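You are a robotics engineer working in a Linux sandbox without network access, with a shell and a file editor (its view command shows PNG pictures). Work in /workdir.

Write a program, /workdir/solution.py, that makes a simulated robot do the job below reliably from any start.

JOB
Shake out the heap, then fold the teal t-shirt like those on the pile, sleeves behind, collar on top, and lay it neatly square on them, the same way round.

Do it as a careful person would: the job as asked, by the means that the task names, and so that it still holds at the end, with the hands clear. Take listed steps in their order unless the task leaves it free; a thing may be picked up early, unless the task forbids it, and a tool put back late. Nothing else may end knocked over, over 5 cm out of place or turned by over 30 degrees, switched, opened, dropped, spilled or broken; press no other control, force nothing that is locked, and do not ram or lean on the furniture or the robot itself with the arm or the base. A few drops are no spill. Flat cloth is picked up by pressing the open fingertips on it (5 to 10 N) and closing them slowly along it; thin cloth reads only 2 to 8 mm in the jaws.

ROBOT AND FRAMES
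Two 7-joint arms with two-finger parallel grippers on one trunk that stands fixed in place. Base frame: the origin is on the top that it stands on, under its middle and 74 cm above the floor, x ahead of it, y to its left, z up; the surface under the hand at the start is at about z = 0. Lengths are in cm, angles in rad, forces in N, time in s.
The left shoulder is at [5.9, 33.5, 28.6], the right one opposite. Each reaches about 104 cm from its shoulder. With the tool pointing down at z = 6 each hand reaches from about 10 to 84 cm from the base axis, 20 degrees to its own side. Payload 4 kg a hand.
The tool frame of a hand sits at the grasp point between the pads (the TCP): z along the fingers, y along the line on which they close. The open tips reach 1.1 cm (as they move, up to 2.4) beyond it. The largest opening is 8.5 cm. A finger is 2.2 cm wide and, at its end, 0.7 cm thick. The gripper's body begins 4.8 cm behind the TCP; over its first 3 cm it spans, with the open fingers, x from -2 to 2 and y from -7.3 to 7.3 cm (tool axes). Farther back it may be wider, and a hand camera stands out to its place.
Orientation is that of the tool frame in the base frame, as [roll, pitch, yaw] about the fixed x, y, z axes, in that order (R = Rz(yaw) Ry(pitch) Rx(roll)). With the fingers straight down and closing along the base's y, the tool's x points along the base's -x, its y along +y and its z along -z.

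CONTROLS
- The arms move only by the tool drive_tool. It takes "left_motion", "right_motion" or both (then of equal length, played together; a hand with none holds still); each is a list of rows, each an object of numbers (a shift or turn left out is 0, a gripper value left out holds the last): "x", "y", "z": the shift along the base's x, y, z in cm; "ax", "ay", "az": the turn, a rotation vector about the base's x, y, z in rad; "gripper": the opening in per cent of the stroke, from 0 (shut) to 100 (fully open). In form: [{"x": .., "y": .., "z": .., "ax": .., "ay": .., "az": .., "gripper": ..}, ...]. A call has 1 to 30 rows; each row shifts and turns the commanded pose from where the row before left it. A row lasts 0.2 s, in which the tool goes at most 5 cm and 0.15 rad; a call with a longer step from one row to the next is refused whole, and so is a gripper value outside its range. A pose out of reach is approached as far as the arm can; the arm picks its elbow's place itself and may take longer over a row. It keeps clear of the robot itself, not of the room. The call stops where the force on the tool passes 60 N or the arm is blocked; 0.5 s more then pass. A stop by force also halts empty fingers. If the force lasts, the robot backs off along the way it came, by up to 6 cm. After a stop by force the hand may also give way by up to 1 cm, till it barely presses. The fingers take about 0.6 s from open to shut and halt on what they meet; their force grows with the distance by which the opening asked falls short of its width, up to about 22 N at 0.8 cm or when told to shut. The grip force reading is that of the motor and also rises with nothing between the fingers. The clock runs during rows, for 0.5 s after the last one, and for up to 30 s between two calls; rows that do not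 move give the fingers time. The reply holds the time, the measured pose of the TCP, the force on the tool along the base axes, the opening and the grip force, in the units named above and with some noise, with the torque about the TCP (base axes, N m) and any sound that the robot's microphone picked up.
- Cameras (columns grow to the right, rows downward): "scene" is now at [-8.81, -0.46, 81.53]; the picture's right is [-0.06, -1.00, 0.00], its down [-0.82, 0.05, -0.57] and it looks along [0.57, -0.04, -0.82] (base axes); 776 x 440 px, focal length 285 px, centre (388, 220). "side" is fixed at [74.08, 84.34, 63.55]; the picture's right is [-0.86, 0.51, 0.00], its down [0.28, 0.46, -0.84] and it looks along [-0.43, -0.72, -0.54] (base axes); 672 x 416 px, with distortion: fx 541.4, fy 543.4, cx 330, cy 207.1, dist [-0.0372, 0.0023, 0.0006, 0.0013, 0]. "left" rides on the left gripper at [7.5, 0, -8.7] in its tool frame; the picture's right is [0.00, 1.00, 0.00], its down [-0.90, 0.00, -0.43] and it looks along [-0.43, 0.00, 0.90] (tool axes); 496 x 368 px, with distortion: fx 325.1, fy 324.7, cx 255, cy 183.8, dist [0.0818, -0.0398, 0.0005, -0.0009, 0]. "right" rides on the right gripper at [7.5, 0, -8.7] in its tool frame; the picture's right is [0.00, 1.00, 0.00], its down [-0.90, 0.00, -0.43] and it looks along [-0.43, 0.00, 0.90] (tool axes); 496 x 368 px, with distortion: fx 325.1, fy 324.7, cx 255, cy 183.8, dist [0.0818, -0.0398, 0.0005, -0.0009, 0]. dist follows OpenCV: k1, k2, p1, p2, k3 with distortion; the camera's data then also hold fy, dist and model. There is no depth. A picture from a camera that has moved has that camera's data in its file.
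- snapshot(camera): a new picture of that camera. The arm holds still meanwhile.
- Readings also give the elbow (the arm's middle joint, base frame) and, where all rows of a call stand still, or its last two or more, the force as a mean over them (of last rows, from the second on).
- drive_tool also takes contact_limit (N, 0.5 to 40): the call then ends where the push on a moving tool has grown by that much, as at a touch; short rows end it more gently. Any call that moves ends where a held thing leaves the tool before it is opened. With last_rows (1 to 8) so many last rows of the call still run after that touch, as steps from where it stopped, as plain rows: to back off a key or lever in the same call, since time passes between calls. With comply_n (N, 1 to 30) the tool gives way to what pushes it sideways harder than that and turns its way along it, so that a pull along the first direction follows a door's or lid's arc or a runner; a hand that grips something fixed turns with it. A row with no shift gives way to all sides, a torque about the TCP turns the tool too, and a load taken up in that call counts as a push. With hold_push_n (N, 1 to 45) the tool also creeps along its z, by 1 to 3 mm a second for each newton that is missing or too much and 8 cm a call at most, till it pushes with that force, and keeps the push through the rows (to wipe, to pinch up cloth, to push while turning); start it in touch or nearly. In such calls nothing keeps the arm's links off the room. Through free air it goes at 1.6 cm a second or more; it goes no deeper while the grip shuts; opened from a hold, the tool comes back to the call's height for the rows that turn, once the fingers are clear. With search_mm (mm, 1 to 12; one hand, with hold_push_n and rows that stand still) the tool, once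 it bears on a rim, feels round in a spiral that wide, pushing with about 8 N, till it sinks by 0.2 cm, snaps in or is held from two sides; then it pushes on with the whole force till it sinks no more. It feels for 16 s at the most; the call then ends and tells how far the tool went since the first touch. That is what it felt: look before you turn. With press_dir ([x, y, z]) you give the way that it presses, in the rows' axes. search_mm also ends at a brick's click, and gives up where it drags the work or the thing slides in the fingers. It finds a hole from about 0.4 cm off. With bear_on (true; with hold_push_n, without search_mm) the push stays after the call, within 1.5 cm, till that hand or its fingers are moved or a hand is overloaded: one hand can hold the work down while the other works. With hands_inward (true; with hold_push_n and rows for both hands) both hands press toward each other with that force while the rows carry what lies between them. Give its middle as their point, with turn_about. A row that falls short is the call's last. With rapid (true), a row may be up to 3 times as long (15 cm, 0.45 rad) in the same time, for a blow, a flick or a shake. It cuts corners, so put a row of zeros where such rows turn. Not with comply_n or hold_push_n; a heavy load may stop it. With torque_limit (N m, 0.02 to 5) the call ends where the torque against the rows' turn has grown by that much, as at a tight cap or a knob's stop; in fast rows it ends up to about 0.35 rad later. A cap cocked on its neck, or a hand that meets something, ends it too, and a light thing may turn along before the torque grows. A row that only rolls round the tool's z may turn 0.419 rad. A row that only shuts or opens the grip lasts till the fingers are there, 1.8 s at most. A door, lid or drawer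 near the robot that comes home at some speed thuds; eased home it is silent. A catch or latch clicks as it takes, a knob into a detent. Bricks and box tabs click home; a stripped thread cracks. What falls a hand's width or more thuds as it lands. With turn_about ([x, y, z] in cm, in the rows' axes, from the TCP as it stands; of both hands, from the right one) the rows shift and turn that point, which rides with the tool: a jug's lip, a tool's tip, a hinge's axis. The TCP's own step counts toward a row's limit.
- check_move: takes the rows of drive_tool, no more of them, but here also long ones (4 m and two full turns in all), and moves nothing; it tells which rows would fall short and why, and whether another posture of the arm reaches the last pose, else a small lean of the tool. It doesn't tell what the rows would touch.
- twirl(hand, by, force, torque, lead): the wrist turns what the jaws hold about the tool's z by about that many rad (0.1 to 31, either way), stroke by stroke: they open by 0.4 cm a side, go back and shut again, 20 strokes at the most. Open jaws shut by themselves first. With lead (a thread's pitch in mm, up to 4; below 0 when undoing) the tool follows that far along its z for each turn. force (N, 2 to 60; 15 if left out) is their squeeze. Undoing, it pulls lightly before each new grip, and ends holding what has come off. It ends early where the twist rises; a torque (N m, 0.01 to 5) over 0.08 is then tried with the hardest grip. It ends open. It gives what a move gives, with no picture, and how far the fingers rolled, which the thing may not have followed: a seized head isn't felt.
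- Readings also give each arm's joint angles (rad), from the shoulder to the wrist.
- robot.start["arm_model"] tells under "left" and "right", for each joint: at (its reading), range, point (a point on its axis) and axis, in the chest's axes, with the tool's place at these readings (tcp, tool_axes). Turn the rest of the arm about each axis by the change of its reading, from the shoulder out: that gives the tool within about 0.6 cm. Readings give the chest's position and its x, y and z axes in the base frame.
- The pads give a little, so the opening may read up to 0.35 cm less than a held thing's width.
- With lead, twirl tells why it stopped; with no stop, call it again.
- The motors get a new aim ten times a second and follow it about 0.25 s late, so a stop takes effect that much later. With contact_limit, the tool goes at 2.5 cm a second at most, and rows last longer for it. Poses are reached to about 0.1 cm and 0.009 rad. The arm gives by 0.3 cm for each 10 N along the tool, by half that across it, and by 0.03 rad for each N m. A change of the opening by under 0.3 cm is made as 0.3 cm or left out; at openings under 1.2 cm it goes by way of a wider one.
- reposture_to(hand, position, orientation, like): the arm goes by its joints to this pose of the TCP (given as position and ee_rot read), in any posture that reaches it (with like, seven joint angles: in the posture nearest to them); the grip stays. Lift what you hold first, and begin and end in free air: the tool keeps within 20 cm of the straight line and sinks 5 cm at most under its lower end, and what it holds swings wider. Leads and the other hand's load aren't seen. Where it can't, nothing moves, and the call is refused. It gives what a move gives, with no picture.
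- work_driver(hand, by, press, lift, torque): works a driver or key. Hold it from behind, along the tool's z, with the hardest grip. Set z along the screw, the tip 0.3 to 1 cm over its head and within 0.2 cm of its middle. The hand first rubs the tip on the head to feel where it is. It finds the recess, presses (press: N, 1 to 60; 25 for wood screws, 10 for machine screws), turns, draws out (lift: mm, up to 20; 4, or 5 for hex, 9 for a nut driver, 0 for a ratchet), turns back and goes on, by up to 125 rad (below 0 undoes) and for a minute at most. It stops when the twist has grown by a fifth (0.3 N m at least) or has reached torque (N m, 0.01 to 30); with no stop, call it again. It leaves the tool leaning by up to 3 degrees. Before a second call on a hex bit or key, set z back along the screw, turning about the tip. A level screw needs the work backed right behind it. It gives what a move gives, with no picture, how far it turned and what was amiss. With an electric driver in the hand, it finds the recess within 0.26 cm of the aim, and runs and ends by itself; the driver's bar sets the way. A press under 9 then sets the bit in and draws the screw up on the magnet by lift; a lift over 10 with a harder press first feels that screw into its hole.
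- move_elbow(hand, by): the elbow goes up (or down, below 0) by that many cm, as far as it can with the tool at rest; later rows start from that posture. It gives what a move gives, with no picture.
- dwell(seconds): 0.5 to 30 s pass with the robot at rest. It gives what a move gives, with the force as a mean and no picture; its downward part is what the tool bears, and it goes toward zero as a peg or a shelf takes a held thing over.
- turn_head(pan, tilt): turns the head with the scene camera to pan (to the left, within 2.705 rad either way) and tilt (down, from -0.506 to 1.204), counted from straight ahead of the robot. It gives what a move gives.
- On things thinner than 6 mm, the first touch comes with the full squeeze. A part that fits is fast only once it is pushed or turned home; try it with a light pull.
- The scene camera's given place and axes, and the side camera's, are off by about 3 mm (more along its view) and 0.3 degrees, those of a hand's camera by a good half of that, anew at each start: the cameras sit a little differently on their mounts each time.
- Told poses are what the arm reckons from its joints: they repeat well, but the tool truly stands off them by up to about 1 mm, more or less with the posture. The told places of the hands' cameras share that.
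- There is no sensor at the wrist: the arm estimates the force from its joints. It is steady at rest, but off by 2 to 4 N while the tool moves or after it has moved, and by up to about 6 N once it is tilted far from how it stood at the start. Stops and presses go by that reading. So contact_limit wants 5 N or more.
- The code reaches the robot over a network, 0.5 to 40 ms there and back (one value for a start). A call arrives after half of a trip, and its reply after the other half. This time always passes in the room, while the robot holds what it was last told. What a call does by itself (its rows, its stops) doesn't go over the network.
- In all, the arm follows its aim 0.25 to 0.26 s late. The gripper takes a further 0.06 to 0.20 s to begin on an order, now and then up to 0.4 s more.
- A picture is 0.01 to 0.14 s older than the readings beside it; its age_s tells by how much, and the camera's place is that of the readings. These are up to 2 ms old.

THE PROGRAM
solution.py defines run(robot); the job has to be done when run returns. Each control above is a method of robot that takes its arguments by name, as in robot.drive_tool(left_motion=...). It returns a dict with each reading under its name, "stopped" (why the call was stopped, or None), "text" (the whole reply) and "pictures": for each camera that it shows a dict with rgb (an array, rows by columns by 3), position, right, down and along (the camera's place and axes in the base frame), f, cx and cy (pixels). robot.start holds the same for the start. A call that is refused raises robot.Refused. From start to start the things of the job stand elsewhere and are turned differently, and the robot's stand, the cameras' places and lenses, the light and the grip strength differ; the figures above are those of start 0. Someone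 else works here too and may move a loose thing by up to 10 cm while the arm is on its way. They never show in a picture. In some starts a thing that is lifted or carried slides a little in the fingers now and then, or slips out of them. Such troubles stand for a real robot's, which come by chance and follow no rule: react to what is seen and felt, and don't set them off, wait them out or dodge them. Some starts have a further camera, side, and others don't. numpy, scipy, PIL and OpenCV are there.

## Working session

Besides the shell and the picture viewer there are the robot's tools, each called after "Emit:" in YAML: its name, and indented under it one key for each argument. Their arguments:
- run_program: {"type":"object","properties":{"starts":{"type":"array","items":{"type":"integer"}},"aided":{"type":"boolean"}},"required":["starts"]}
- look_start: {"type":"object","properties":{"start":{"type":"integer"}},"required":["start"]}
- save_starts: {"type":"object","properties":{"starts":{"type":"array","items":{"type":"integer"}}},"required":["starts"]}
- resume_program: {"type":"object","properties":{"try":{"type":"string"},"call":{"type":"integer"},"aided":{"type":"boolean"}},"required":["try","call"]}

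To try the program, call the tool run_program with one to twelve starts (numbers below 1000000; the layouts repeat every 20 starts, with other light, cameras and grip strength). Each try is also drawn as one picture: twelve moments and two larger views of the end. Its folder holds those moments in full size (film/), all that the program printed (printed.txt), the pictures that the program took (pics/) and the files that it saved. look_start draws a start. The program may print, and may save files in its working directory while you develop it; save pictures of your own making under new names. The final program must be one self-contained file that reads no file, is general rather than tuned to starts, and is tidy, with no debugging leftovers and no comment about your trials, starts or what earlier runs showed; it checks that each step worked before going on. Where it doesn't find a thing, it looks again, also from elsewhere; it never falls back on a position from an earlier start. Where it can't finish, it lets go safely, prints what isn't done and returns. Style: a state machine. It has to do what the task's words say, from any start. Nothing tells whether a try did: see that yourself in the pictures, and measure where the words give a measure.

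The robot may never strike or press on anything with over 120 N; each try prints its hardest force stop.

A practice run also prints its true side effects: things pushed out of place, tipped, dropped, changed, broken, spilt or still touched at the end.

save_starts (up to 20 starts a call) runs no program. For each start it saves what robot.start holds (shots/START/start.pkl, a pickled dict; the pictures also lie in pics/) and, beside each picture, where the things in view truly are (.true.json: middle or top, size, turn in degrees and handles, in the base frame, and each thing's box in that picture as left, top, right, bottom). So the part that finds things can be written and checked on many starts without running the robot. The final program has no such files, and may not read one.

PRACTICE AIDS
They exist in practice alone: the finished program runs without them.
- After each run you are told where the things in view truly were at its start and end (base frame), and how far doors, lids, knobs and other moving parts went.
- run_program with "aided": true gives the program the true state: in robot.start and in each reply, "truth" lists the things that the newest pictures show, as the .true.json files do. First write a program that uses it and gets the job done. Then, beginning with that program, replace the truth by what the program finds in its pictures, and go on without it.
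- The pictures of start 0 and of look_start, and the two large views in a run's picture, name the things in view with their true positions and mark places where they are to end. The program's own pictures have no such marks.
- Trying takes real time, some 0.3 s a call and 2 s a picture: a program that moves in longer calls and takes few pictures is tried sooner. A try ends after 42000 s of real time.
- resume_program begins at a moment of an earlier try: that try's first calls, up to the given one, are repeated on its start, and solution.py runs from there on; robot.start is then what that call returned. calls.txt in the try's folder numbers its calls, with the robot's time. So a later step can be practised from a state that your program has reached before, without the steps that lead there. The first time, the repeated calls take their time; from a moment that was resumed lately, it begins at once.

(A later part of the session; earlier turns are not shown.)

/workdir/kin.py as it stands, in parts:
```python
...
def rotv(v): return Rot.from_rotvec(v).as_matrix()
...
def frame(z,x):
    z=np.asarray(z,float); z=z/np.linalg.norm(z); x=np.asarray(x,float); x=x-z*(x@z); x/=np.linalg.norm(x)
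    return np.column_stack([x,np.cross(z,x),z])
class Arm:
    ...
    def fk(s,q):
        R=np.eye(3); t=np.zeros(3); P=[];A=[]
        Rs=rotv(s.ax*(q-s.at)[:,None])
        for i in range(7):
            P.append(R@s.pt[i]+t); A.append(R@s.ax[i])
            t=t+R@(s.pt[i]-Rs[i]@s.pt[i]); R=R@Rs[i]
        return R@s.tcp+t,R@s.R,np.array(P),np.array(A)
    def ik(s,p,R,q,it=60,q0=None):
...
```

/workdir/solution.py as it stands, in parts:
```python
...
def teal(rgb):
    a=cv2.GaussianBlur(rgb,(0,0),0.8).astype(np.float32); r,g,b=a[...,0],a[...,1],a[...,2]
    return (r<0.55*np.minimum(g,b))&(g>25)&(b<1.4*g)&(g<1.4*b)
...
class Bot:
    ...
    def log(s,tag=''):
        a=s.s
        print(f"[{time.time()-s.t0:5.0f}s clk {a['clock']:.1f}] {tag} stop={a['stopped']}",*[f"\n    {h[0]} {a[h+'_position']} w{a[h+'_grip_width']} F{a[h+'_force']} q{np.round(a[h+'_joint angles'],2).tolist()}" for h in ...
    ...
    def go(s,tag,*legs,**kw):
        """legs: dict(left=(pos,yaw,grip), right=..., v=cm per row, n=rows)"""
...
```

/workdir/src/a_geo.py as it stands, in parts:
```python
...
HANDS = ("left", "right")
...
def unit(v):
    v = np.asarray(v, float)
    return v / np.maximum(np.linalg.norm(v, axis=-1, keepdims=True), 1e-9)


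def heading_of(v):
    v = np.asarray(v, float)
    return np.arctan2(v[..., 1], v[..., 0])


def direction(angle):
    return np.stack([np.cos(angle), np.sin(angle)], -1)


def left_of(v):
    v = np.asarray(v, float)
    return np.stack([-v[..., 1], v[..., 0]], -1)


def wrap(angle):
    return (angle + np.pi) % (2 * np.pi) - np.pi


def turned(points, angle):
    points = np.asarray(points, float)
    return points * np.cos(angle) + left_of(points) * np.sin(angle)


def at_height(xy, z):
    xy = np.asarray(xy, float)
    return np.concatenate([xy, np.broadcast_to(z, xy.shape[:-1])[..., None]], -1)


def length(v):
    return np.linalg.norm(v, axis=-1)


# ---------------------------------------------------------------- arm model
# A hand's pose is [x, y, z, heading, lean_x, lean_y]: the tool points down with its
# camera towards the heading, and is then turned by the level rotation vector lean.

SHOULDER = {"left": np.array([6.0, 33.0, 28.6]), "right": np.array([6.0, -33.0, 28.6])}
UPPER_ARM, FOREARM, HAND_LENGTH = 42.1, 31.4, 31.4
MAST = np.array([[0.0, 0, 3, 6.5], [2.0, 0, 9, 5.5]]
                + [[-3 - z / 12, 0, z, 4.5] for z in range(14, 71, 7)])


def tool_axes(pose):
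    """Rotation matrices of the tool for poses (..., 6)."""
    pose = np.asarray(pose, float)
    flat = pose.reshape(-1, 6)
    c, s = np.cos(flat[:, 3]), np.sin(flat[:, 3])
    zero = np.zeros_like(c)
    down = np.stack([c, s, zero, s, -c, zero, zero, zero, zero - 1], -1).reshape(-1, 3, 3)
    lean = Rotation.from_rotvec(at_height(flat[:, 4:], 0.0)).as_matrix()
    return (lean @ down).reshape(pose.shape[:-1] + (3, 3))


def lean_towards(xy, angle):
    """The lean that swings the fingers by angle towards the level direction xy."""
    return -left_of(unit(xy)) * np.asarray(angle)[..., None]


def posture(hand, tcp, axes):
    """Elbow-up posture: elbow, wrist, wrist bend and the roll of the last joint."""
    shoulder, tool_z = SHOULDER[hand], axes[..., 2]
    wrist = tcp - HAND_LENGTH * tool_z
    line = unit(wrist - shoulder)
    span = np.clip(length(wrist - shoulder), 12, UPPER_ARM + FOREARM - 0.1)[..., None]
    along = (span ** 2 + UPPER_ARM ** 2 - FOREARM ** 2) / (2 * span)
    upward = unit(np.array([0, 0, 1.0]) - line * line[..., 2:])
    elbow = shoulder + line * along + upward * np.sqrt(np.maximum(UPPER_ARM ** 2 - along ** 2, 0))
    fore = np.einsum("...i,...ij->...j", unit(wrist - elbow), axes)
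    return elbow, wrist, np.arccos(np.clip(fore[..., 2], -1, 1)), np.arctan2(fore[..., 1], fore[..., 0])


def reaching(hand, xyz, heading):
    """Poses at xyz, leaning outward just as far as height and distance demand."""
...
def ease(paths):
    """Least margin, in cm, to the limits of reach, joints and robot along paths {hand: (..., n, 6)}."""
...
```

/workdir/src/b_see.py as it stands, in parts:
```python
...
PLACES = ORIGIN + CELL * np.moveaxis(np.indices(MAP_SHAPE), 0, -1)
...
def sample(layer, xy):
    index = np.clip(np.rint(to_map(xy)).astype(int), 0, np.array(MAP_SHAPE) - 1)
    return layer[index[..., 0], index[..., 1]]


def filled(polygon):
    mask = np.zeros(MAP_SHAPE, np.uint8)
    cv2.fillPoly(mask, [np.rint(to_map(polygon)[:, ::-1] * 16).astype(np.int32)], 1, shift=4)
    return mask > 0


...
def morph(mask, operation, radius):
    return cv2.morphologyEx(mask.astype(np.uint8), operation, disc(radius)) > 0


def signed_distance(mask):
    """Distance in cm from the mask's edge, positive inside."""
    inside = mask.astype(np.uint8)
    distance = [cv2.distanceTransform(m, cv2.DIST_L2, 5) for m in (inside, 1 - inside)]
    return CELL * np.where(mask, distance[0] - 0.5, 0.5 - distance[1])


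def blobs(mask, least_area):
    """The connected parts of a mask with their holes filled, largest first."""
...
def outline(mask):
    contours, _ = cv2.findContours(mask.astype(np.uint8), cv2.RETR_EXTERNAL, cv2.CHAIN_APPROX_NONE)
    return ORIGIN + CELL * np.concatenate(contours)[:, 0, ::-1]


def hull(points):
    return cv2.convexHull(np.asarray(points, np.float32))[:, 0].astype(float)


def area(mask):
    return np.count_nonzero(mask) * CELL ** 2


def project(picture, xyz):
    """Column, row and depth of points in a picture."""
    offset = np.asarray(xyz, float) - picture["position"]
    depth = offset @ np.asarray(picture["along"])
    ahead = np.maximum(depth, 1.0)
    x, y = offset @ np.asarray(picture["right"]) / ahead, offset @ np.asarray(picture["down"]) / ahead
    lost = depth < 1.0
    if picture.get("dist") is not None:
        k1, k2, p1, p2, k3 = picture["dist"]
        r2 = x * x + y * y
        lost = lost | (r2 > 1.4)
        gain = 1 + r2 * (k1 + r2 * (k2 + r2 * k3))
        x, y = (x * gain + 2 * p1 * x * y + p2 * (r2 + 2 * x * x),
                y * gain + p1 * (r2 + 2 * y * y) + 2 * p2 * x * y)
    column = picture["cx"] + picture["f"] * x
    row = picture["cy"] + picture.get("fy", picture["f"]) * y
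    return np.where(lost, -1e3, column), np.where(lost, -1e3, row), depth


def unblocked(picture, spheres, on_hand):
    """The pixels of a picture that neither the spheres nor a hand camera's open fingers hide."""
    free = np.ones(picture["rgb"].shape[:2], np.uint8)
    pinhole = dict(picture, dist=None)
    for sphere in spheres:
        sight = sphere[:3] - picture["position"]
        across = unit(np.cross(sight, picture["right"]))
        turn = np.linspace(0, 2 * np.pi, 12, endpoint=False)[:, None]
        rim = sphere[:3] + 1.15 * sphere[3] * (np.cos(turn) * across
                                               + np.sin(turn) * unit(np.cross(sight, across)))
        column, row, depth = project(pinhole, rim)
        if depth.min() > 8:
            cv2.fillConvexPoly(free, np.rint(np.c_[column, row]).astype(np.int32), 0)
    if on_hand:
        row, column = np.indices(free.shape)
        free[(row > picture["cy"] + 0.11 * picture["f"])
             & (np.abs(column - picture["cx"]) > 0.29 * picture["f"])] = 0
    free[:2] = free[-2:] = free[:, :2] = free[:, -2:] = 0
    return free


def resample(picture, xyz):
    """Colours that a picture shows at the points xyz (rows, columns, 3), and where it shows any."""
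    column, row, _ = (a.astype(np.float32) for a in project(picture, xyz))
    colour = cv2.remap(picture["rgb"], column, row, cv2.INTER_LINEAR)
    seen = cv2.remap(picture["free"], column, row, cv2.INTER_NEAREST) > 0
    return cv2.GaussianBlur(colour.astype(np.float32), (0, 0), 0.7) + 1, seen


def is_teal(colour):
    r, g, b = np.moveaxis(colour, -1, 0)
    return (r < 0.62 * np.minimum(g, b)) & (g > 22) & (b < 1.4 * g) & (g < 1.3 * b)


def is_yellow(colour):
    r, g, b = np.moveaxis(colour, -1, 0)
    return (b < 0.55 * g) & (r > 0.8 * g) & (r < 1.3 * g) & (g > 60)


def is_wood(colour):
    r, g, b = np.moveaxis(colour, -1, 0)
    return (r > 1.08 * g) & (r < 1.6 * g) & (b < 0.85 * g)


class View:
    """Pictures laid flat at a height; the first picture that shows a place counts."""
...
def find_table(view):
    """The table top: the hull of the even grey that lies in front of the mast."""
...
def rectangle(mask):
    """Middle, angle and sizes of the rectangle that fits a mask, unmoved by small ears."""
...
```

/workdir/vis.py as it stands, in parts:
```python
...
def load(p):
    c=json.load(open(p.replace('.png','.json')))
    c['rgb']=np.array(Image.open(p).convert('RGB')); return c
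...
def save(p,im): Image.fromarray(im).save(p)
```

View /workdir/v/a.png

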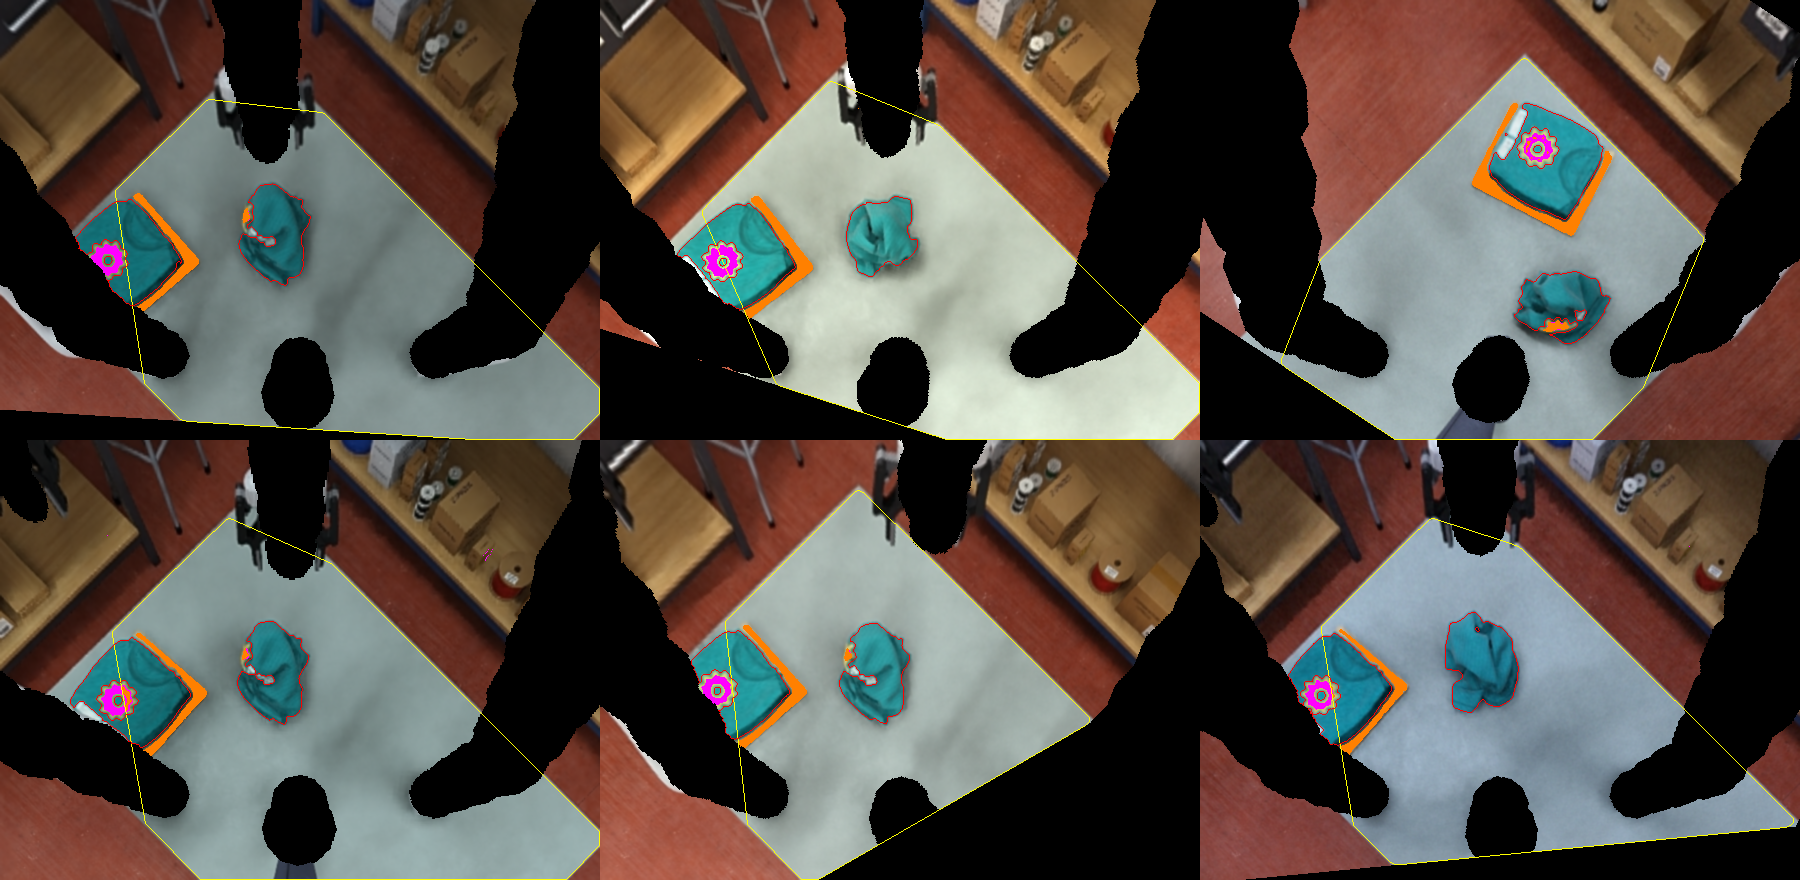

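```bash
cd /workdir; cat > t2.py <<'EOF'
exec(open('src/a_geo.py').read()+open('src/b_see.py').read())
import time,sys
HALF=np.array([[17,0],[17,26.5],[20.6,25.2],[27.5,33],[16.3,41.8],[6.5,45.5]])
PAT=np.r_[HALF,HALF[::-1]*[-1,1]]
def dense(P,s=3):
    return np.concatenate([np.linspace(a,b,int(length(b-a)/s)+1,endpoint=False) for a,b in zip(P,np.roll(P,-1,0))])
def room(six,pc,pa):
    T=filled(np.array([[81,-7],[23,-63],[-65,26],[-7,82.]]) if six else np.array([[83,10],[-5,-78],[-65,-18],[23,70.]]))
    B=filled(pc+turned(np.array([[14.3,11.5],[14.3,-11.5],[-14.3,-11.5],[-14.3,11.5]]),pa))
    m=T&~B&(length(PLACES-[0,0])>7)&(length(PLACES-[6,33])>5.5)&(length(PLACES-[6,-33])>5.5)
    return signed_distance(m)
def pair(A,B,splay=0,fixed=None,tilt=None):
    """returns ease[assignment] (2,N)"""
    out=[]
    for L,R in((A,B),(B,A)):
        line=(L-R)[...,:2]; h=np.unwrap(heading_of(line),axis=-1); best=-99
        for fl,fr in itertools.product((0,np.pi),repeat=2):
            pl,pr=reaching('left',L,h+fl),reaching('right',R,h+fr)
            if splay: pl[...,4:]+=lean_towards(-line,splay); pr[...,4:]+=lean_towards(line,splay)
            best=np.maximum(best,ease({'left':pl,'right':pr}))
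        out.append(best)
    return np.array(out)
def study(six,pc,pa,splay):
    F=room(six,np.array(pc),np.radians(pa)); D=dense(PAT)-[0,23]
    C=np.array([[x,y,np.radians(t)] for x in range(20,56,2) for y in range(-20,30,2) for t in range(0,360,10)])
    def W(C,P): return C[:,None,:2]+turned(np.broadcast_to(P,(len(C),)+P.shape),(C[:,2]-np.pi/2)[:,None,None])
    cl=sample(F,W(C,D)).min(1)
    keep=np.concatenate([ (lambda i:i[np.argsort(-cl[i])[:25]])(np.where(np.isclose(C[:,2],np.radians(t)))[0]) for t in range(0,360,10)])
    C=C[keep];cl=cl[keep]
    def P3(p): p=np.array(p,float); return at_height(W(C,p[:,:2]-[0,23]),p[:,2])
    E={}
    for s in(1,-1):
        n=np.array([s*0.953,-0.303])
        E[f'lay{s}']=pair(P3([[*([s*15.5,1.5]-n*48),53],[s*15.5,1.5,3]]),P3([[*([s*25.8,32.5]-n*48),53],[s*25.8,32.5,3]]))
        E[f'side{s}']=pair(P3([[s*16,1.5,3],[s*10.7,1.5,8],[s*5.5,1.5,3]]),P3([[s*26,32,3],[s*10.7,32,18],[-s*4.5,32,3]]))
    E['half']=pair(P3([[8,1,3],[8,22,23],[8,43,3]]),P3([[-8,1,3],[-8,22,23],[-8,43,3]]),splay)
    E['pk2']=pair(P3([[8,43,3],[8,30,28]]),P3([[-8,43,3],[-8,30,28]]),splay)
    E['pk1']=pair(P3([[8,1,3],[8,14,28]]),P3([[-8,1,3],[-8,14,28]]),splay)
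    sc=np.min([cl+2,E['side1'].max(0),E['side-1'].max(0),E['half'].max(0)],0)
    for t in range(0,360,10):
        i=np.where(np.isclose(C[:,2],np.radians(t)))[0]; i=i[np.argmax(sc[i])]
        if sc[i]>(-6 if six else -2.5): print(t,C[i,:2],'clear %.1f'%cl[i],*[f'{k}[{v[0,i]:.0f},{v[1,i]:.0f}]' for k,v in E.items()])
t=time.time()
study(0,(29,41),-45,0.2); print(time.time()-t)
study(1,(51.3,-10.5),243,0.2)
EOF
python3 t2.py
```

```text
20 [40.  4.] clear -2.9 lay1[2,-3] side1[-0,0] lay-1[-6,4] side-1[-1,7] half[-8,0] pk2[-9,9] pk1[-9,0]
30 [50. 14.] clear -2.9 lay1[-1,-3] side1[-7,5] lay-1[-9,4] side-1[-3,9] half[-5,1] pk2[-10,6] pk1[-7,1]
40 [36.  0.] clear -2.2 lay1[-2,1] side1[-4,-1] lay-1[-9,-2] side-1[-2,-2] half[-6,-0] pk2[-9,4] pk1[-7,-0]
90 [40.  4.] clear -2.0 lay1[-10,4] side1[-9,11] lay-1[-8,-3] side-1[-8,-2] half[1,-2] pk2[1,-2] pk1[1,3]
100 [38.  4.] clear -1.5 lay1[-10,4] side1[-8,9] lay-1[-6,0] side-1[-9,-0] half[1,-5] pk2[1,-5] pk1[1,-0]
110 [40.  4.] clear -1.6 lay1[-9,4] side1[-9,11] lay-1[-5,2] side-1[-10,2] half[3,-4] pk2[4,-4] pk1[3,-4]
120 [40.  4.] clear -1.1 lay1[-10,4] side1[-7,11] lay-1[-5,1] side-1[-9,2] half[4,-5] pk2[7,-2] pk1[4,-8]
130 [34. -2.] clear 1.1 lay1[-6,-15] side1[-8,12] lay-1[-5,3] side-1[-9,4] half[4,-5] pk2[4,-4] pk1[4,-7]
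140 [36. -2.] clear 0.4 lay1[-5,4] side1[-10,14] lay-1[-5,5] side-1[-9,4] half[2,-6] pk2[2,-8] pk1[4,-9]
150 [40.  2.] clear -1.8 lay1[-5,4] side1[-11,4] lay-1[-4,4] side-1[-6,4] half[1,-10] pk2[1,-8] pk1[6,-7]
160 [50. 12.] clear -3.0 lay1[-2,4] side1[-9,6] lay-1[-2,4] side-1[-6,6] half[4,-8] pk2[4,-8] pk1[5,-7]
190 [38.  2.] clear -0.8 lay1[-2,-4] side1[-2,-4] lay-1[4,-3] side-1[5,-3] half[-1,-8] pk2[-1,-10] pk1[9,-8]
200 [38.  2.] clear 1.1 lay1[-2,-6] side1[-2,-6] lay-1[4,-4] side-1[6,-6] half[-1,-8] pk2[-1,-9] pk1[9,-10]
210 [40.  2.] clear 0.9 lay1[1,-5] side1[1,-7] lay-1[5,-6] side-1[5,-9] half[3,-9] pk2[3,-10] pk1[7,-9]
220 [38.  4.] clear 1.1 lay1[3,-6] side1[3,-8] lay-1[4,-8] side-1[14,-9] half[4,-7] pk2[4,-8] pk1[5,-9]
230 [46. 12.] clear -0.6 lay1[3,-5] side1[3,-7] lay-1[4,-9] side-1[9,-9] half[4,-6] pk2[4,-8] pk1[2,-8]
240 [46. 10.] clear -2.9 lay1[4,-8] side1[8,-8] lay-1[4,-9] side-1[13,-8] half[2,-6] pk2[4,-8] pk1[1,-9]
300 [42.  2.] clear -0.1 lay1[-1,-10] side1[-1,-6] lay-1[4,-5] side-1[4,-5] half[-5,2] pk2[-7,2] pk1[-2,6]
310 [44.  4.] clear -0.2 lay1[2,-6] side1[2,-5] lay-1[4,-4] side-1[5,-4] half[-7,2] pk2[-8,2] pk1[-5,4]
320 [48.  6.] clear -0.9 lay1[4,-5] side1[4,-5] lay-1[5,-3] side-1[6,-3] half[-8,3] pk2[-7,3] pk1[-8,4]
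330 [40.  0.] clear -1.3 lay1[2,-6] side1[2,-1] lay-1[1,-1] side-1[1,-3] half[-10,0] pk2[-8,6] pk1[-8,0]
340 [42.  2.] clear -0.4 lay1[4,-6] side1[6,1] lay-1[-1,-1] side-1[-1,-2] half[-9,-1] pk2[-9,9] pk1[-10,-1]
5.21553373336792
0 [48. -6.] clear -3.6 lay1[3,-2] side1[2,-1] lay-1[-3,4] side-1[5,4] half[-9,-0] pk2[-8,9] pk1[-9,-0]
10 [44. -6.] clear -3.5 lay1[-0,-3] side1[-0,-3] lay-1[-4,4] side-1[3,9] half[-9,-3] pk2[-7,9] pk1[-9,-3]
20 [44. -8.] clear -4.2 lay1[-2,-1] side1[-3,-1] lay-1[-5,5] side-1[1,4] half[-8,-1] pk2[-5,8] pk1[-8,-1]
30 [ 42. -10.] clear -4.1 lay1[-3,1] side1[-4,-2] lay-1[-4,3] side-1[-1,-1] half[-7,0] pk2[-6,4] pk1[-8,0]
40 [26. 16.] clear -3.9 lay1[-13,-8] side1[-3,1] lay-1[-9,-10] side-1[-4,-10] half[-7,-3] pk2[-3,3] pk1[-6,-3]
50 [46. -8.] clear -2.5 lay1[-4,5] side1[-3,6] lay-1[-5,-1] side-1[-5,-0] half[-10,3] pk2[-10,3] pk1[-5,4]
60 [48. -4.] clear -2.0 lay1[-5,4] side1[-4,5] lay-1[-8,1] side-1[-7,1] half[-6,0] pk2[-8,0] pk1[-6,5]
70 [48. -4.] clear -2.4 lay1[-4,4] side1[-4,5] lay-1[-10,1] side-1[-9,0] half[-4,-0] pk2[-5,-0] pk1[-4,5]
80 [46. -6.] clear -3.1 lay1[-7,4] side1[-5,6] lay-1[-10,-1] side-1[-9,-2] half[-4,-0] pk2[-1,-0] pk1[-4,2]
90 [46. -6.] clear -3.3 lay1[-8,4] side1[-8,6] lay-1[-9,1] side-1[-9,1] half[-3,1] pk2[3,1] pk1[-4,-2]
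100 [46. -6.] clear -3.9 lay1[-8,4] side1[-8,7] lay-1[-10,4] side-1[-6,4] half[-1,-2] pk2[7,0] pk1[-2,-6]
110 [46. -8.] clear -4.1 lay1[-8,4] side1[-9,13] lay-1[-7,4] side-1[-6,8] half[-0,-5] pk2[5,-3] pk1[-0,-9]
120 [46. -8.] clear -3.4 lay1[-9,4] side1[-9,12] lay-1[-7,4] side-1[-9,10] half[1,-7] pk2[4,-7] pk1[0,-9]
130 [44. -6.] clear -2.5 lay1[-8,4] side1[-8,10] lay-1[-4,4] side-1[-9,6] half[3,-6] pk2[4,-9] pk1[3,-8]
140 [44. -6.] clear -0.8 lay1[-9,4] side1[-9,5] lay-1[-4,3] side-1[-10,3] half[4,-8] pk2[4,-8] pk1[4,-9]
150 [44. -4.] clear 0.1 lay1[-7,4] side1[-8,6] lay-1[-3,1] side-1[-8,1] half[4,-8] pk2[4,-11] pk1[7,-9]
160 [46. -4.] clear -2.6 lay1[-5,4] side1[-6,5] lay-1[-0,-0] side-1[-6,-0] half[4,-10] pk2[4,-9] pk1[9,-10]
170 [46. -6.] clear -3.4 lay1[-7,4] side1[-6,1] lay-1[2,-2] side-1[-3,-1] half[0,-9] pk2[0,-8] pk1[9,-9]
180 [44. -6.] clear -3.7 lay1[-2,1] side1[-1,-1] lay-1[4,-3] side-1[1,-3] half[-2,-9] pk2[-2,-9] pk1[9,-8]
190 [46. -8.] clear -3.2 lay1[1,-2] side1[1,-5] lay-1[5,-3] side-1[4,-9] half[-0,-8] pk2[-0,-8] pk1[9,-8]
200 [ 44. -10.] clear -2.2 lay1[4,-4] side1[6,-5] lay-1[4,-2] side-1[5,-10] half[0,-8] pk2[0,-8] pk1[8,-6]
210 [ 44. -12.] clear -2.0 lay1[4,-4] side1[11,-7] lay-1[4,-2] side-1[5,-9] half[4,-7] pk2[4,-8] pk1[4,-6]
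220 [48. -6.] clear -2.9 lay1[4,-3] side1[11,-9] lay-1[4,-6] side-1[6,-7] half[2,-8] pk2[4,-8] pk1[2,-8]
230 [48. -4.] clear -3.2 lay1[5,-5] side1[12,-8] lay-1[4,-9] side-1[4,-6] half[1,-9] pk2[4,-7] pk1[1,-9]
240 [44. -6.] clear -3.2 lay1[5,-5] side1[6,-10] lay-1[4,-9] side-1[7,-6] half[-1,-6] pk2[6,-6] pk1[-1,-7]
250 [44. -6.] clear -3.9 lay1[5,-5] side1[5,-10] lay-1[4,-10] side-1[13,-7] half[-1,-6] pk2[4,-6] pk1[-1,-5]
260 [44. -8.] clear -4.3 lay1[-1,-5] side1[-1,-9] lay-1[4,-9] side-1[12,-8] half[1,-2] pk2[1,-5] pk1[2,-0]
270 [46. -6.] clear -3.9 lay1[-1,-6] side1[-1,-8] lay-1[4,-9] side-1[8,-9] half[-2,-3] pk2[-1,-4] pk1[-2,2]
280 [46. -4.] clear -4.1 lay1[-2,-8] side1[-2,-8] lay-1[4,-9] side-1[5,-9] half[-2,-1] pk2[-4,-3] pk1[-2,5]
290 [50. -8.] clear -2.8 lay1[0,-8] side1[-0,-8] lay-1[4,-8] side-1[5,-8] half[-7,0] pk2[-7,0] pk1[-4,5]
300 [48. -6.] clear -1.1 lay1[1,-9] side1[1,-9] lay-1[4,-6] side-1[5,-9] half[-8,1] pk2[-7,-0] pk1[-6,4]
310 [46. -8.] clear -0.9 lay1[2,-9] side1[2,-9] lay-1[5,-6] side-1[5,-8] half[-7,2] pk2[-8,2] pk1[-9,4]
320 [42. -8.] clear -0.7 lay1[3,-8] side1[2,-5] lay-1[1,-3] side-1[5,-6] half[-7,4] pk2[-8,6] pk1[-7,4]
330 [42. -8.] clear -1.0 lay1[4,-8] side1[7,-1] lay-1[-3,1] side-1[5,-4] half[-7,2] pk2[-8,7] pk1[-9,2]
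340 [42. -6.] clear -2.0 lay1[4,-6] side1[8,-2] lay-1[-5,3] side-1[3,-1] half[-7,-0] pk2[-7,9] pk1[-8,-0]
350 [42. -4.] clear -2.4 lay1[4,-5] side1[6,-3] lay-1[-2,5] side-1[1,2] half[-8,-2] pk2[-7,9] pk1[-10,-2]
```

```bash
cd /workdir; python3 - <<'EOF'
s=open('t2.py').read()
s=s.replace("D=dense(PAT)-[0,23]","D=np.r_[dense(PAT),[[u,v] for u in range(-12,13,6) for v in range(5,42,6)]]-[0,23]; BODY=np.clip(D,[-17,-99],[17,99])")
s=s.replace("cl=sample(F,W(C,D)).min(1)","cb=sample(F,W(C,BODY)).min(1); cl=np.minimum(sample(F,W(C,D)).min(1)+(5 if six else 0),cb)")
s=s.replace("study(0,(29,41),-45,0.2); print(time.time()-t)\n","").replace("-6 if six","-7 if six")
open('t2.py','w').write(s)
EOF
python3 t2.py
```

```text
0 [20.  2.] clear -4.1 lay1[-13,-6] side1[-5,-5] lay-1[-6,-14] side-1[-7,-2] half[-10,-5] pk2[-9,9] pk1[-10,-5]
10 [20.  4.] clear -4.5 lay1[-13,-6] side1[-4,-6] lay-1[-5,-5] side-1[-4,-5] half[-8,-4] pk2[-8,9] pk1[-8,-4]
20 [30. 14.] clear -3.3 lay1[-14,-8] side1[0,0] lay-1[-11,-2] side-1[-12,-0] half[-4,-10] pk2[-4,9] pk1[-5,-10]
30 [32. 14.] clear -3.5 lay1[-13,-8] side1[-1,3] lay-1[-9,-1] side-1[-8,-2] half[-3,-6] pk2[-3,9] pk1[-6,-6]
40 [32. 12.] clear -2.2 lay1[-12,-5] side1[-4,3] lay-1[-8,-6] side-1[-1,-7] half[-5,-1] pk2[-4,7] pk1[-7,-1]
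50 [30. 16.] clear -2.9 lay1[-13,-6] side1[-7,3] lay-1[-7,-11] side-1[-3,-11] half[-7,-1] pk2[-5,3] pk1[-5,-1]
60 [26.  2.] clear -3.1 lay1[-4,0] side1[-7,-4] lay-1[-9,-13] side-1[-6,-13] half[-3,-5] pk2[-4,-5] pk1[-1,-1]
80 [24.  4.] clear -1.9 lay1[-5,-13] side1[-8,1] lay-1[-9,-7] side-1[-8,-7] half[-6,-13] pk2[-5,-13] pk1[-6,4]
90 [22.  6.] clear -3.0 lay1[-9,-13] side1[-8,-2] lay-1[-9,-6] side-1[-9,-6] half[-7,-16] pk2[-5,-16] pk1[-7,3]
100 [22. 10.] clear -3.7 lay1[-10,-14] side1[-9,-6] lay-1[-7,-4] side-1[-10,-4] half[-6,-17] pk2[-6,-17] pk1[-4,3]
110 [22. 10.] clear -4.4 lay1[-8,-3] side1[-7,-5] lay-1[-8,-4] side-1[-9,-5] half[-4,-13] pk2[-4,-13] pk1[-4,1]
120 [ 22. -20.] clear -3.5 lay1[-7,-14] side1[-10,7] lay-1[-10,-5] side-1[-10,-5] half[-4,-9] pk2[-2,-3] pk1[-4,-8]
130 [ 20. -20.] clear -2.9 lay1[-9,-0] side1[-9,5] lay-1[-11,-3] side-1[-11,-3] half[-2,-9] pk2[-2,-4] pk1[-2,-6]
140 [22. 10.] clear -2.0 lay1[-3,-1] side1[-9,-2] lay-1[-7,-4] side-1[-4,-5] half[-13,-4] pk2[-13,-4] pk1[4,-7]
150 [24. 10.] clear -3.1 lay1[-5,-2] side1[-11,-0] lay-1[-9,-14] side-1[-3,-5] half[-15,-6] pk2[-15,-5] pk1[4,-9]
160 [20. -4.] clear -4.4 lay1[-4,-14] side1[-4,-6] lay-1[-14,-14] side-1[-14,-3] half[-7,-6] pk2[-7,-6] pk1[7,-7]
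170 [20. -2.] clear -4.3 lay1[-6,-11] side1[-6,-11] lay-1[-15,-5] side-1[-16,-6] half[-6,-8] pk2[-6,-8] pk1[9,-9]
200 [20.  6.] clear -5.3 lay1[-5,-15] side1[-5,-16] lay-1[-14,-4] side-1[-5,-4] half[-5,-6] pk2[-5,-7] pk1[6,-6]
210 [24.  8.] clear -4.4 lay1[-4,-15] side1[-4,-15] lay-1[-14,-4] side-1[3,-3] half[-4,-6] pk2[-4,-6] pk1[6,-4]
220 [30. 10.] clear -2.2 lay1[-2,-14] side1[-3,-14] lay-1[-14,-8] side-1[10,-8] half[-2,-5] pk2[-2,-7] pk1[7,-5]
230 [30.  8.] clear -2.6 lay1[2,-8] side1[2,-9] lay-1[-13,-9] side-1[10,-9] half[-1,-5] pk2[-1,-3] pk1[3,-6]
240 [28.  2.] clear -2.6 lay1[-4,-7] side1[-4,-9] lay-1[-14,-8] side-1[8,-11] half[-3,-2] pk2[2,1] pk1[-3,-5]
250 [24. -8.] clear -3.3 lay1[-5,-7] side1[-5,-10] lay-1[0,-9] side-1[-3,-8] half[-4,-12] pk2[-1,-12] pk1[-4,0]
260 [24. -8.] clear -3.5 lay1[-5,-8] side1[-6,-10] lay-1[-13,-10] side-1[-3,-9] half[-5,-15] pk2[-4,-15] pk1[-5,2]
270 [20. -6.] clear -3.9 lay1[-6,-8] side1[-6,-10] lay-1[-13,-8] side-1[-3,-8] half[-7,-16] pk2[-5,-16] pk1[-7,3]
300 [22.  8.] clear -1.8 lay1[-7,-11] side1[-14,-7] lay-1[-6,-5] side-1[-35,-6] half[-9,-6] pk2[0,-3] pk1[-9,-6]
310 [26. 12.] clear -2.3 lay1[-8,-6] side1[-14,-7] lay-1[-5,-5] side-1[-34,-6] half[-9,-6] pk2[-4,4] pk1[-9,-6]
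320 [30. 16.] clear -3.1 lay1[-8,-3] side1[-14,-7] lay-1[-4,-5] side-1[-12,-7] half[-10,-6] pk2[-7,4] pk1[-10,-6]
340 [20. -4.] clear -4.1 lay1[-9,-6] side1[-10,-6] lay-1[-8,-13] side-1[-9,-1] half[-6,-8] pk2[-7,5] pk1[-6,-8]
350 [20. -2.] clear -4.3 lay1[-4,-5] side1[-5,-4] lay-1[-7,-13] side-1[-7,-2] half[-8,-6] pk2[-9,8] pk1[-8,-6]
```

```bash
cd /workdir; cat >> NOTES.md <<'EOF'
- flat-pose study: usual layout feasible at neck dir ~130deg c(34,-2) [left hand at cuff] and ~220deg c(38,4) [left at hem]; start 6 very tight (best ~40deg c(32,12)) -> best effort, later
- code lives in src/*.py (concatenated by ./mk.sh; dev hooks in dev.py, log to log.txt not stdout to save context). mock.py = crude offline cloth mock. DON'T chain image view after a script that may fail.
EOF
python3 - <<'EOF'
s=open('src/a_geo.py').read()
i=s.index('# ---------------------------------------------------------------- arm model')
s=s[:i]+'''# ---------------------------------------------------------------- arm model
# A hand's pose is [x, y, z, heading, lean_x, lean_y]: the place of the shut fingertips, with the
# tool pointing down and its camera towards the heading, then turned by the level rotation lean.

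SHOULDER = {"left": np.array([6.0, 33.0, 28.6]), "right": np.array([6.0, -33.0, 28.6])}
UPPER_ARM, FOREARM, WRIST_TO_TIP, TCP_TO_TIP = 42.1, 31.4, 33.8, 2.4
CAMERA_ON_HAND, CAMERA_TILT = np.array([7.5, 0.0, -11.1]), 0.445
MAST = np.array([[0.0, 0, 3, 6.5], [2.0, 0, 9, 5.5]]
                + [[-3 - z / 12, 0, z, 4.5] for z in range(14, 71, 7)])


def poses(xy, z, heading=0.0, lean=(0.0, 0.0)):
    xy, lean = np.asarray(xy, float), np.asarray(lean, float)
    columns = np.broadcast_arrays(xy[..., 0], xy[..., 1], z, heading, lean[..., 0], lean[..., 1])
    return np.stack(columns, -1).astype(float)


def shifted(pose, xy=(0.0, 0.0), z=0.0):
    return pose + poses(xy, z)


def lean_towards(xy, angle):
    """The lean that swings the fingers by angle towards the level direction xy."""
    return -left_of(unit(xy)) * np.asarray(angle)[..., None]


def pointing(lean):
    """Where the fingers point at a lean."""
    angle = length(lean)
    return at_height(left_of(unit(lean)) * np.sin(angle)[..., None], -np.cos(angle))


def tool_axes(pose):
    """Rotation matrices of the tool for poses (..., 6)."""
    flat = pose.reshape(-1, 6)
    c, s = np.cos(flat[:, 3]), np.sin(flat[:, 3])
    zero = np.zeros_like(c)
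    down = np.stack([c, s, zero, s, -c, zero, zero, zero, zero - 1], -1).reshape(-1, 3, 3)
    lean = Rotation.from_rotvec(at_height(flat[:, 4:], 0.0)).as_matrix()
    return (lean @ down).reshape(pose.shape[:-1] + (3, 3))


def azimuth(hand, pose):
    return heading_of(pose[..., :2] - SHOULDER[hand][:2])


def elbow_for(hand, wrist):
    """The elbow's highest place for a place of the wrist."""
    shoulder = SHOULDER[hand]
    line = unit(wrist - shoulder)
    span = np.clip(length(wrist - shoulder), 12, UPPER_ARM + FOREARM - 0.1)[..., None]
    along = (span ** 2 + UPPER_ARM ** 2 - FOREARM ** 2) / (2 * span)
    upward = unit(np.array([0, 0, 1.0]) - line * line[..., 2:])
    return shoulder + line * along + upward * np.sqrt(np.maximum(UPPER_ARM ** 2 - along ** 2, 0))


def reaching(hand, pose):
    """Poses in the air lean outward as far as their height and distance demand."""
    extra = np.linspace(0, 1.4, 21)
    leans = pose[..., None, 4:] + lean_towards(direction(azimuth(hand, pose))[..., None, :], extra)
    fingers = pointing(leans)
    wrist = pose[..., None, :3] - WRIST_TO_TIP * fingers
    straight = np.sum(unit(wrist - elbow_for(hand, wrist)) * fingers, -1)
    excess = np.maximum(length(wrist - SHOULDER[hand]) - 70.0, 30 * (np.cos(1.86) - straight))
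    choice = np.where(pose[..., 2] > 5, np.maximum(excess, 0).argmin(-1), 0)
    lean = np.take_along_axis(leans, choice[..., None, None], -2)[..., 0, :]
    return np.concatenate([pose[..., :4], lean], -1)


def arm_spheres(hand, pose, elbow=None):
    """Spheres (..., n, 4) that cover an arm."""
    shoulder, tip, axes = SHOULDER[hand], pose[..., :3], tool_axes(pose)
    wrist = tip - WRIST_TO_TIP * axes[..., 2]
    elbow = elbow_for(hand, wrist) if elbow is None else elbow
    parts = [(np.broadcast_to(shoulder * [1, 1, f], tip.shape), 5.2) for f in (0.1, 0.4, 0.7, 1.0)]
    parts += [(shoulder + (elbow - shoulder) * f, 5.2) for f in (0.17, 0.34, 0.5, 0.67, 0.84, 1.0)]
    parts += [(elbow + (wrist - elbow) * f, 4.8) for f in (0.2, 0.4, 0.6, 0.8, 1.0)]
    for x, z, radius in ((0, -27.5, 4.6), (0, -21.5, 4.4), (0, -15.5, 4.2), (0, -9.5, 4.0),
                         (0, -3.5, 2.2), (7.5, -12, 2.8), (5.0, -18.5, 3.6)):
        parts.append((tip + axes[..., 0] * x + axes[..., 2] * z, radius))
    return np.stack([at_height(centre, radius) for centre, radius in parts], -2)


def gap_between(a, b):
    a3, b3 = a[..., :3], b[..., :3]
    square = (np.sum(a3 ** 2, -1)[..., :, None] + np.sum(b3 ** 2, -1)[..., None, :]
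              - 2 * a3 @ np.swapaxes(b3, -1, -2))
    return (np.sqrt(np.maximum(square, 0)) - a[..., :, None, 3] - b[..., None, :, 3]).min((-1, -2))


def ease(paths):
    """Least margin, in cm, to the limits of reach, joints and robot along paths {hand: (..., n, 6)}."""
    margins, bodies = [], []
    for hand, path in paths.items():
        axes = tool_axes(path)
        wrist = path[..., :3] - WRIST_TO_TIP * axes[..., 2]
        elbow = elbow_for(hand, wrist)
        span = length(wrist - SHOULDER[hand])
        fore = np.einsum("...i,...ij->...j", unit(wrist - elbow), axes)
        bend, roll = np.arccos(np.clip(fore[..., 2], -1, 1)), heading_of(fore)
        body = arm_spheres(hand, path, elbow)
        bodies.append(body)
        margins += [span - 24.6, 2 * (72.5 - span), 25 * (2.03 - bend),
                    15 * (2.95 - np.abs(np.unwrap(roll, axis=-1))),
                    gap_between(body[..., 4:, :], MAST), gap_between(body[..., 15:, :], body[..., :4, :]) - 1]
    if len(bodies) == 2:
        margins.append(gap_between(*bodies) - 2)
    return np.min(np.broadcast_arrays(*margins), axis=(0, -1))


def both_hands(tracks, first):
    """The best way to run two tracks (..., 2, n, 6), the first with the hand first.

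    A track's heading runs along the cloth, so each camera may face either way.
    Gives the margins and the paths by hand."""
    hands = (first, HANDS[first == "left"])
    base = [reaching(hand, tracks[..., i, :, :]) for i, hand in enumerate(hands)]
    best, chosen = -np.inf, dict(zip(hands, base))
    for flips in itertools.product((0.0, np.pi), repeat=2):
        paths = {hand: path + poses((0, 0), 0, flip) for hand, path, flip in zip(hands, base, flips)}
        margin = ease(paths)
        for hand, path in paths.items():
            margin = margin - 0.1 * np.abs(wrap(path[..., 3] - azimuth(hand, path))).max(-1)
        better = np.asarray(margin > best)[..., None, None]
        chosen = {hand: np.where(better, paths[hand], chosen[hand]) for hand in hands}
        best = np.maximum(best, margin)
    return best, chosen
'''
open('src/a_geo.py','w').write(s)
s=open('src/b_see.py').read()
s=s.replace('''def unblocked(picture, spheres, on_hand):
    """The pixels of a picture that neither the spheres nor a hand camera's open fingers hide."""''','''def unblocked(picture, spheres, on_hand):
    """The pixels of a picture that neither the spheres nor a hand camera's open fingers hide."""''')
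s=s.replace('''def resample(''','''def without(picture, corners):
    """The picture with the convex body that has these corners blanked out."""
    column, row, _ = project(dict(picture, dist=None), corners)
    free = picture["free"].copy()
    cv2.fillConvexPoly(free, np.rint(hull(np.c_[column, row])).astype(np.int32), 0)
    return dict(picture, free=free)


def resample(''')
open('src/b_see.py','w').write(s)
EOF
cat > src/c_shirt.py <<'EOF'


# ---------------------------------------------------------------- the shirt's pattern
# Pattern axes: u across the shirt, v from the hem to the neck. Face down, +u is the wearer's right.

HEM, CUFF = np.array([17.0, 0.0]), np.array([27.5, 33.0])
HALF_PATTERN = np.array([HEM, [17.0, 26.5], [20.6, 25.2], CUFF, [16.3, 41.8], [6.5, 45.5], [2.5, 44.0]])
PATTERN = np.r_[HALF_PATTERN, HALF_PATTERN[::-1] * [-1, 1]]
MIDDLE = np.array([0.0, 23.0])
SHIRT_LENGTH = 45.5
CHEST_PRINT = np.array([0.0, 30.0])


def on_side(point, side):
    return np.asarray(point, float) * [side, 1]


class Frame:
    """Places of the pattern on the table; many at once where middle and neck have leading axes."""

    def __init__(self, middle, neck):
        self.middle, self.neck = np.asarray(middle, float), np.asarray(neck, float)

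    def along(self, vectors):
        vectors = np.asarray(vectors, float)
        shape = self.neck.shape + (1,) * vectors.ndim
        return turned(vectors, self.neck.reshape(shape) - np.pi / 2)

    def to_table(self, points):
        points = np.asarray(points, float)
        shape = self.neck.shape + (1,) * (points.ndim - 1) + (2,)
        return self.middle.reshape(shape) + self.along(points - MIDDLE)

    def to_pattern(self, points):
        return turned(points - self.middle, np.pi / 2 - self.neck) + MIDDLE

    def tracks(self, local):
        """Poses given in pattern axes, on the table."""
        turn = self.neck.reshape(self.neck.shape + (1,) * (local.ndim - 1)) - np.pi / 2
        return poses(self.to_table(local[..., :2]), local[..., 2], local[..., 3] + turn,
                     self.along(local[..., 4:]))


def mirrored(points, normal, offset):
    return points - 2 * (points @ normal - offset)[..., None] * normal


def folded_pattern(angle, offset):
    """The pattern about its middle, folded once: the part that stays and the flap."""
    normal, points = direction(angle), PATTERN - MIDDLE
    beyond = points @ normal - offset
    parts = ([], [])
    for i, j in zip(range(-1, len(points) - 1), range(len(points))):
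        if (beyond[i] > 0) != (beyond[j] > 0):
            cut = points[i] + (points[j] - points[i]) * beyond[i] / (beyond[i] - beyond[j])
            parts[0].append(cut)
            parts[1].append(cut)
        parts[int(beyond[j] > 0)].append(points[j])
    return np.reshape(parts[0], (-1, 2)), mirrored(np.reshape(parts[1], (-1, 2)), normal, offset)


WINDOW, WINDOW_CELL, RAYS = 160, 0.5, 72


def drawn(polygons):
    """Polygons about the origin, drawn into a square window."""
    window = np.zeros((WINDOW, WINDOW), np.uint8)
    for polygon in polygons:
        if len(polygon) > 2:
            corners = (polygon[:, ::-1] / WINDOW_CELL + WINDOW // 2) * 64
            cv2.fillPoly(window, [corners.astype(np.int32)], 1, shift=6)
    return window


def star(window):
    """A window's centroid, and how far the shape reaches from it along each ray."""
    moments = cv2.moments(window, True)
    centre = np.array([moments["m01"], moments["m10"]]) / moments["m00"]
    steps = np.arange(0, 80.0)
    rays = (centre + direction(np.arange(RAYS) * 2 * np.pi / RAYS)[:, None] * steps[:, None]).astype(np.float32)
    inside = cv2.remap(window, rays[..., 1], rays[..., 0], cv2.INTER_NEAREST)
    return (centre - WINDOW // 2) * WINDOW_CELL, (inside * steps).max(1) * WINDOW_CELL


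class Fit:
    """The pattern, flat or folded once, as it fits an outline."""

    def __init__(self, values, cost, overlap):
        self.frame = Frame(values[:2], values[2] + np.pi / 2)
        self.fold = values[3:]
        self.cost, self.overlap = cost, overlap

    def beyond_fold(self, point):
        return (point - MIDDLE) @ direction(self.fold[0]) - self.fold[1]

    def layers(self):
        return [self.frame.to_table(part + MIDDLE) for part in folded_pattern(*self.fold)]

    def locate(self, point, vectors):
        """Where a point of the pattern lies, and how directions at it run."""
        vectors = np.asarray(vectors, float)
        if self.beyond_fold(point) > 0:
            normal = direction(self.fold[0])
            point = mirrored(point - MIDDLE, normal, self.fold[1]) + MIDDLE
            vectors = mirrored(vectors, normal, 0.0)
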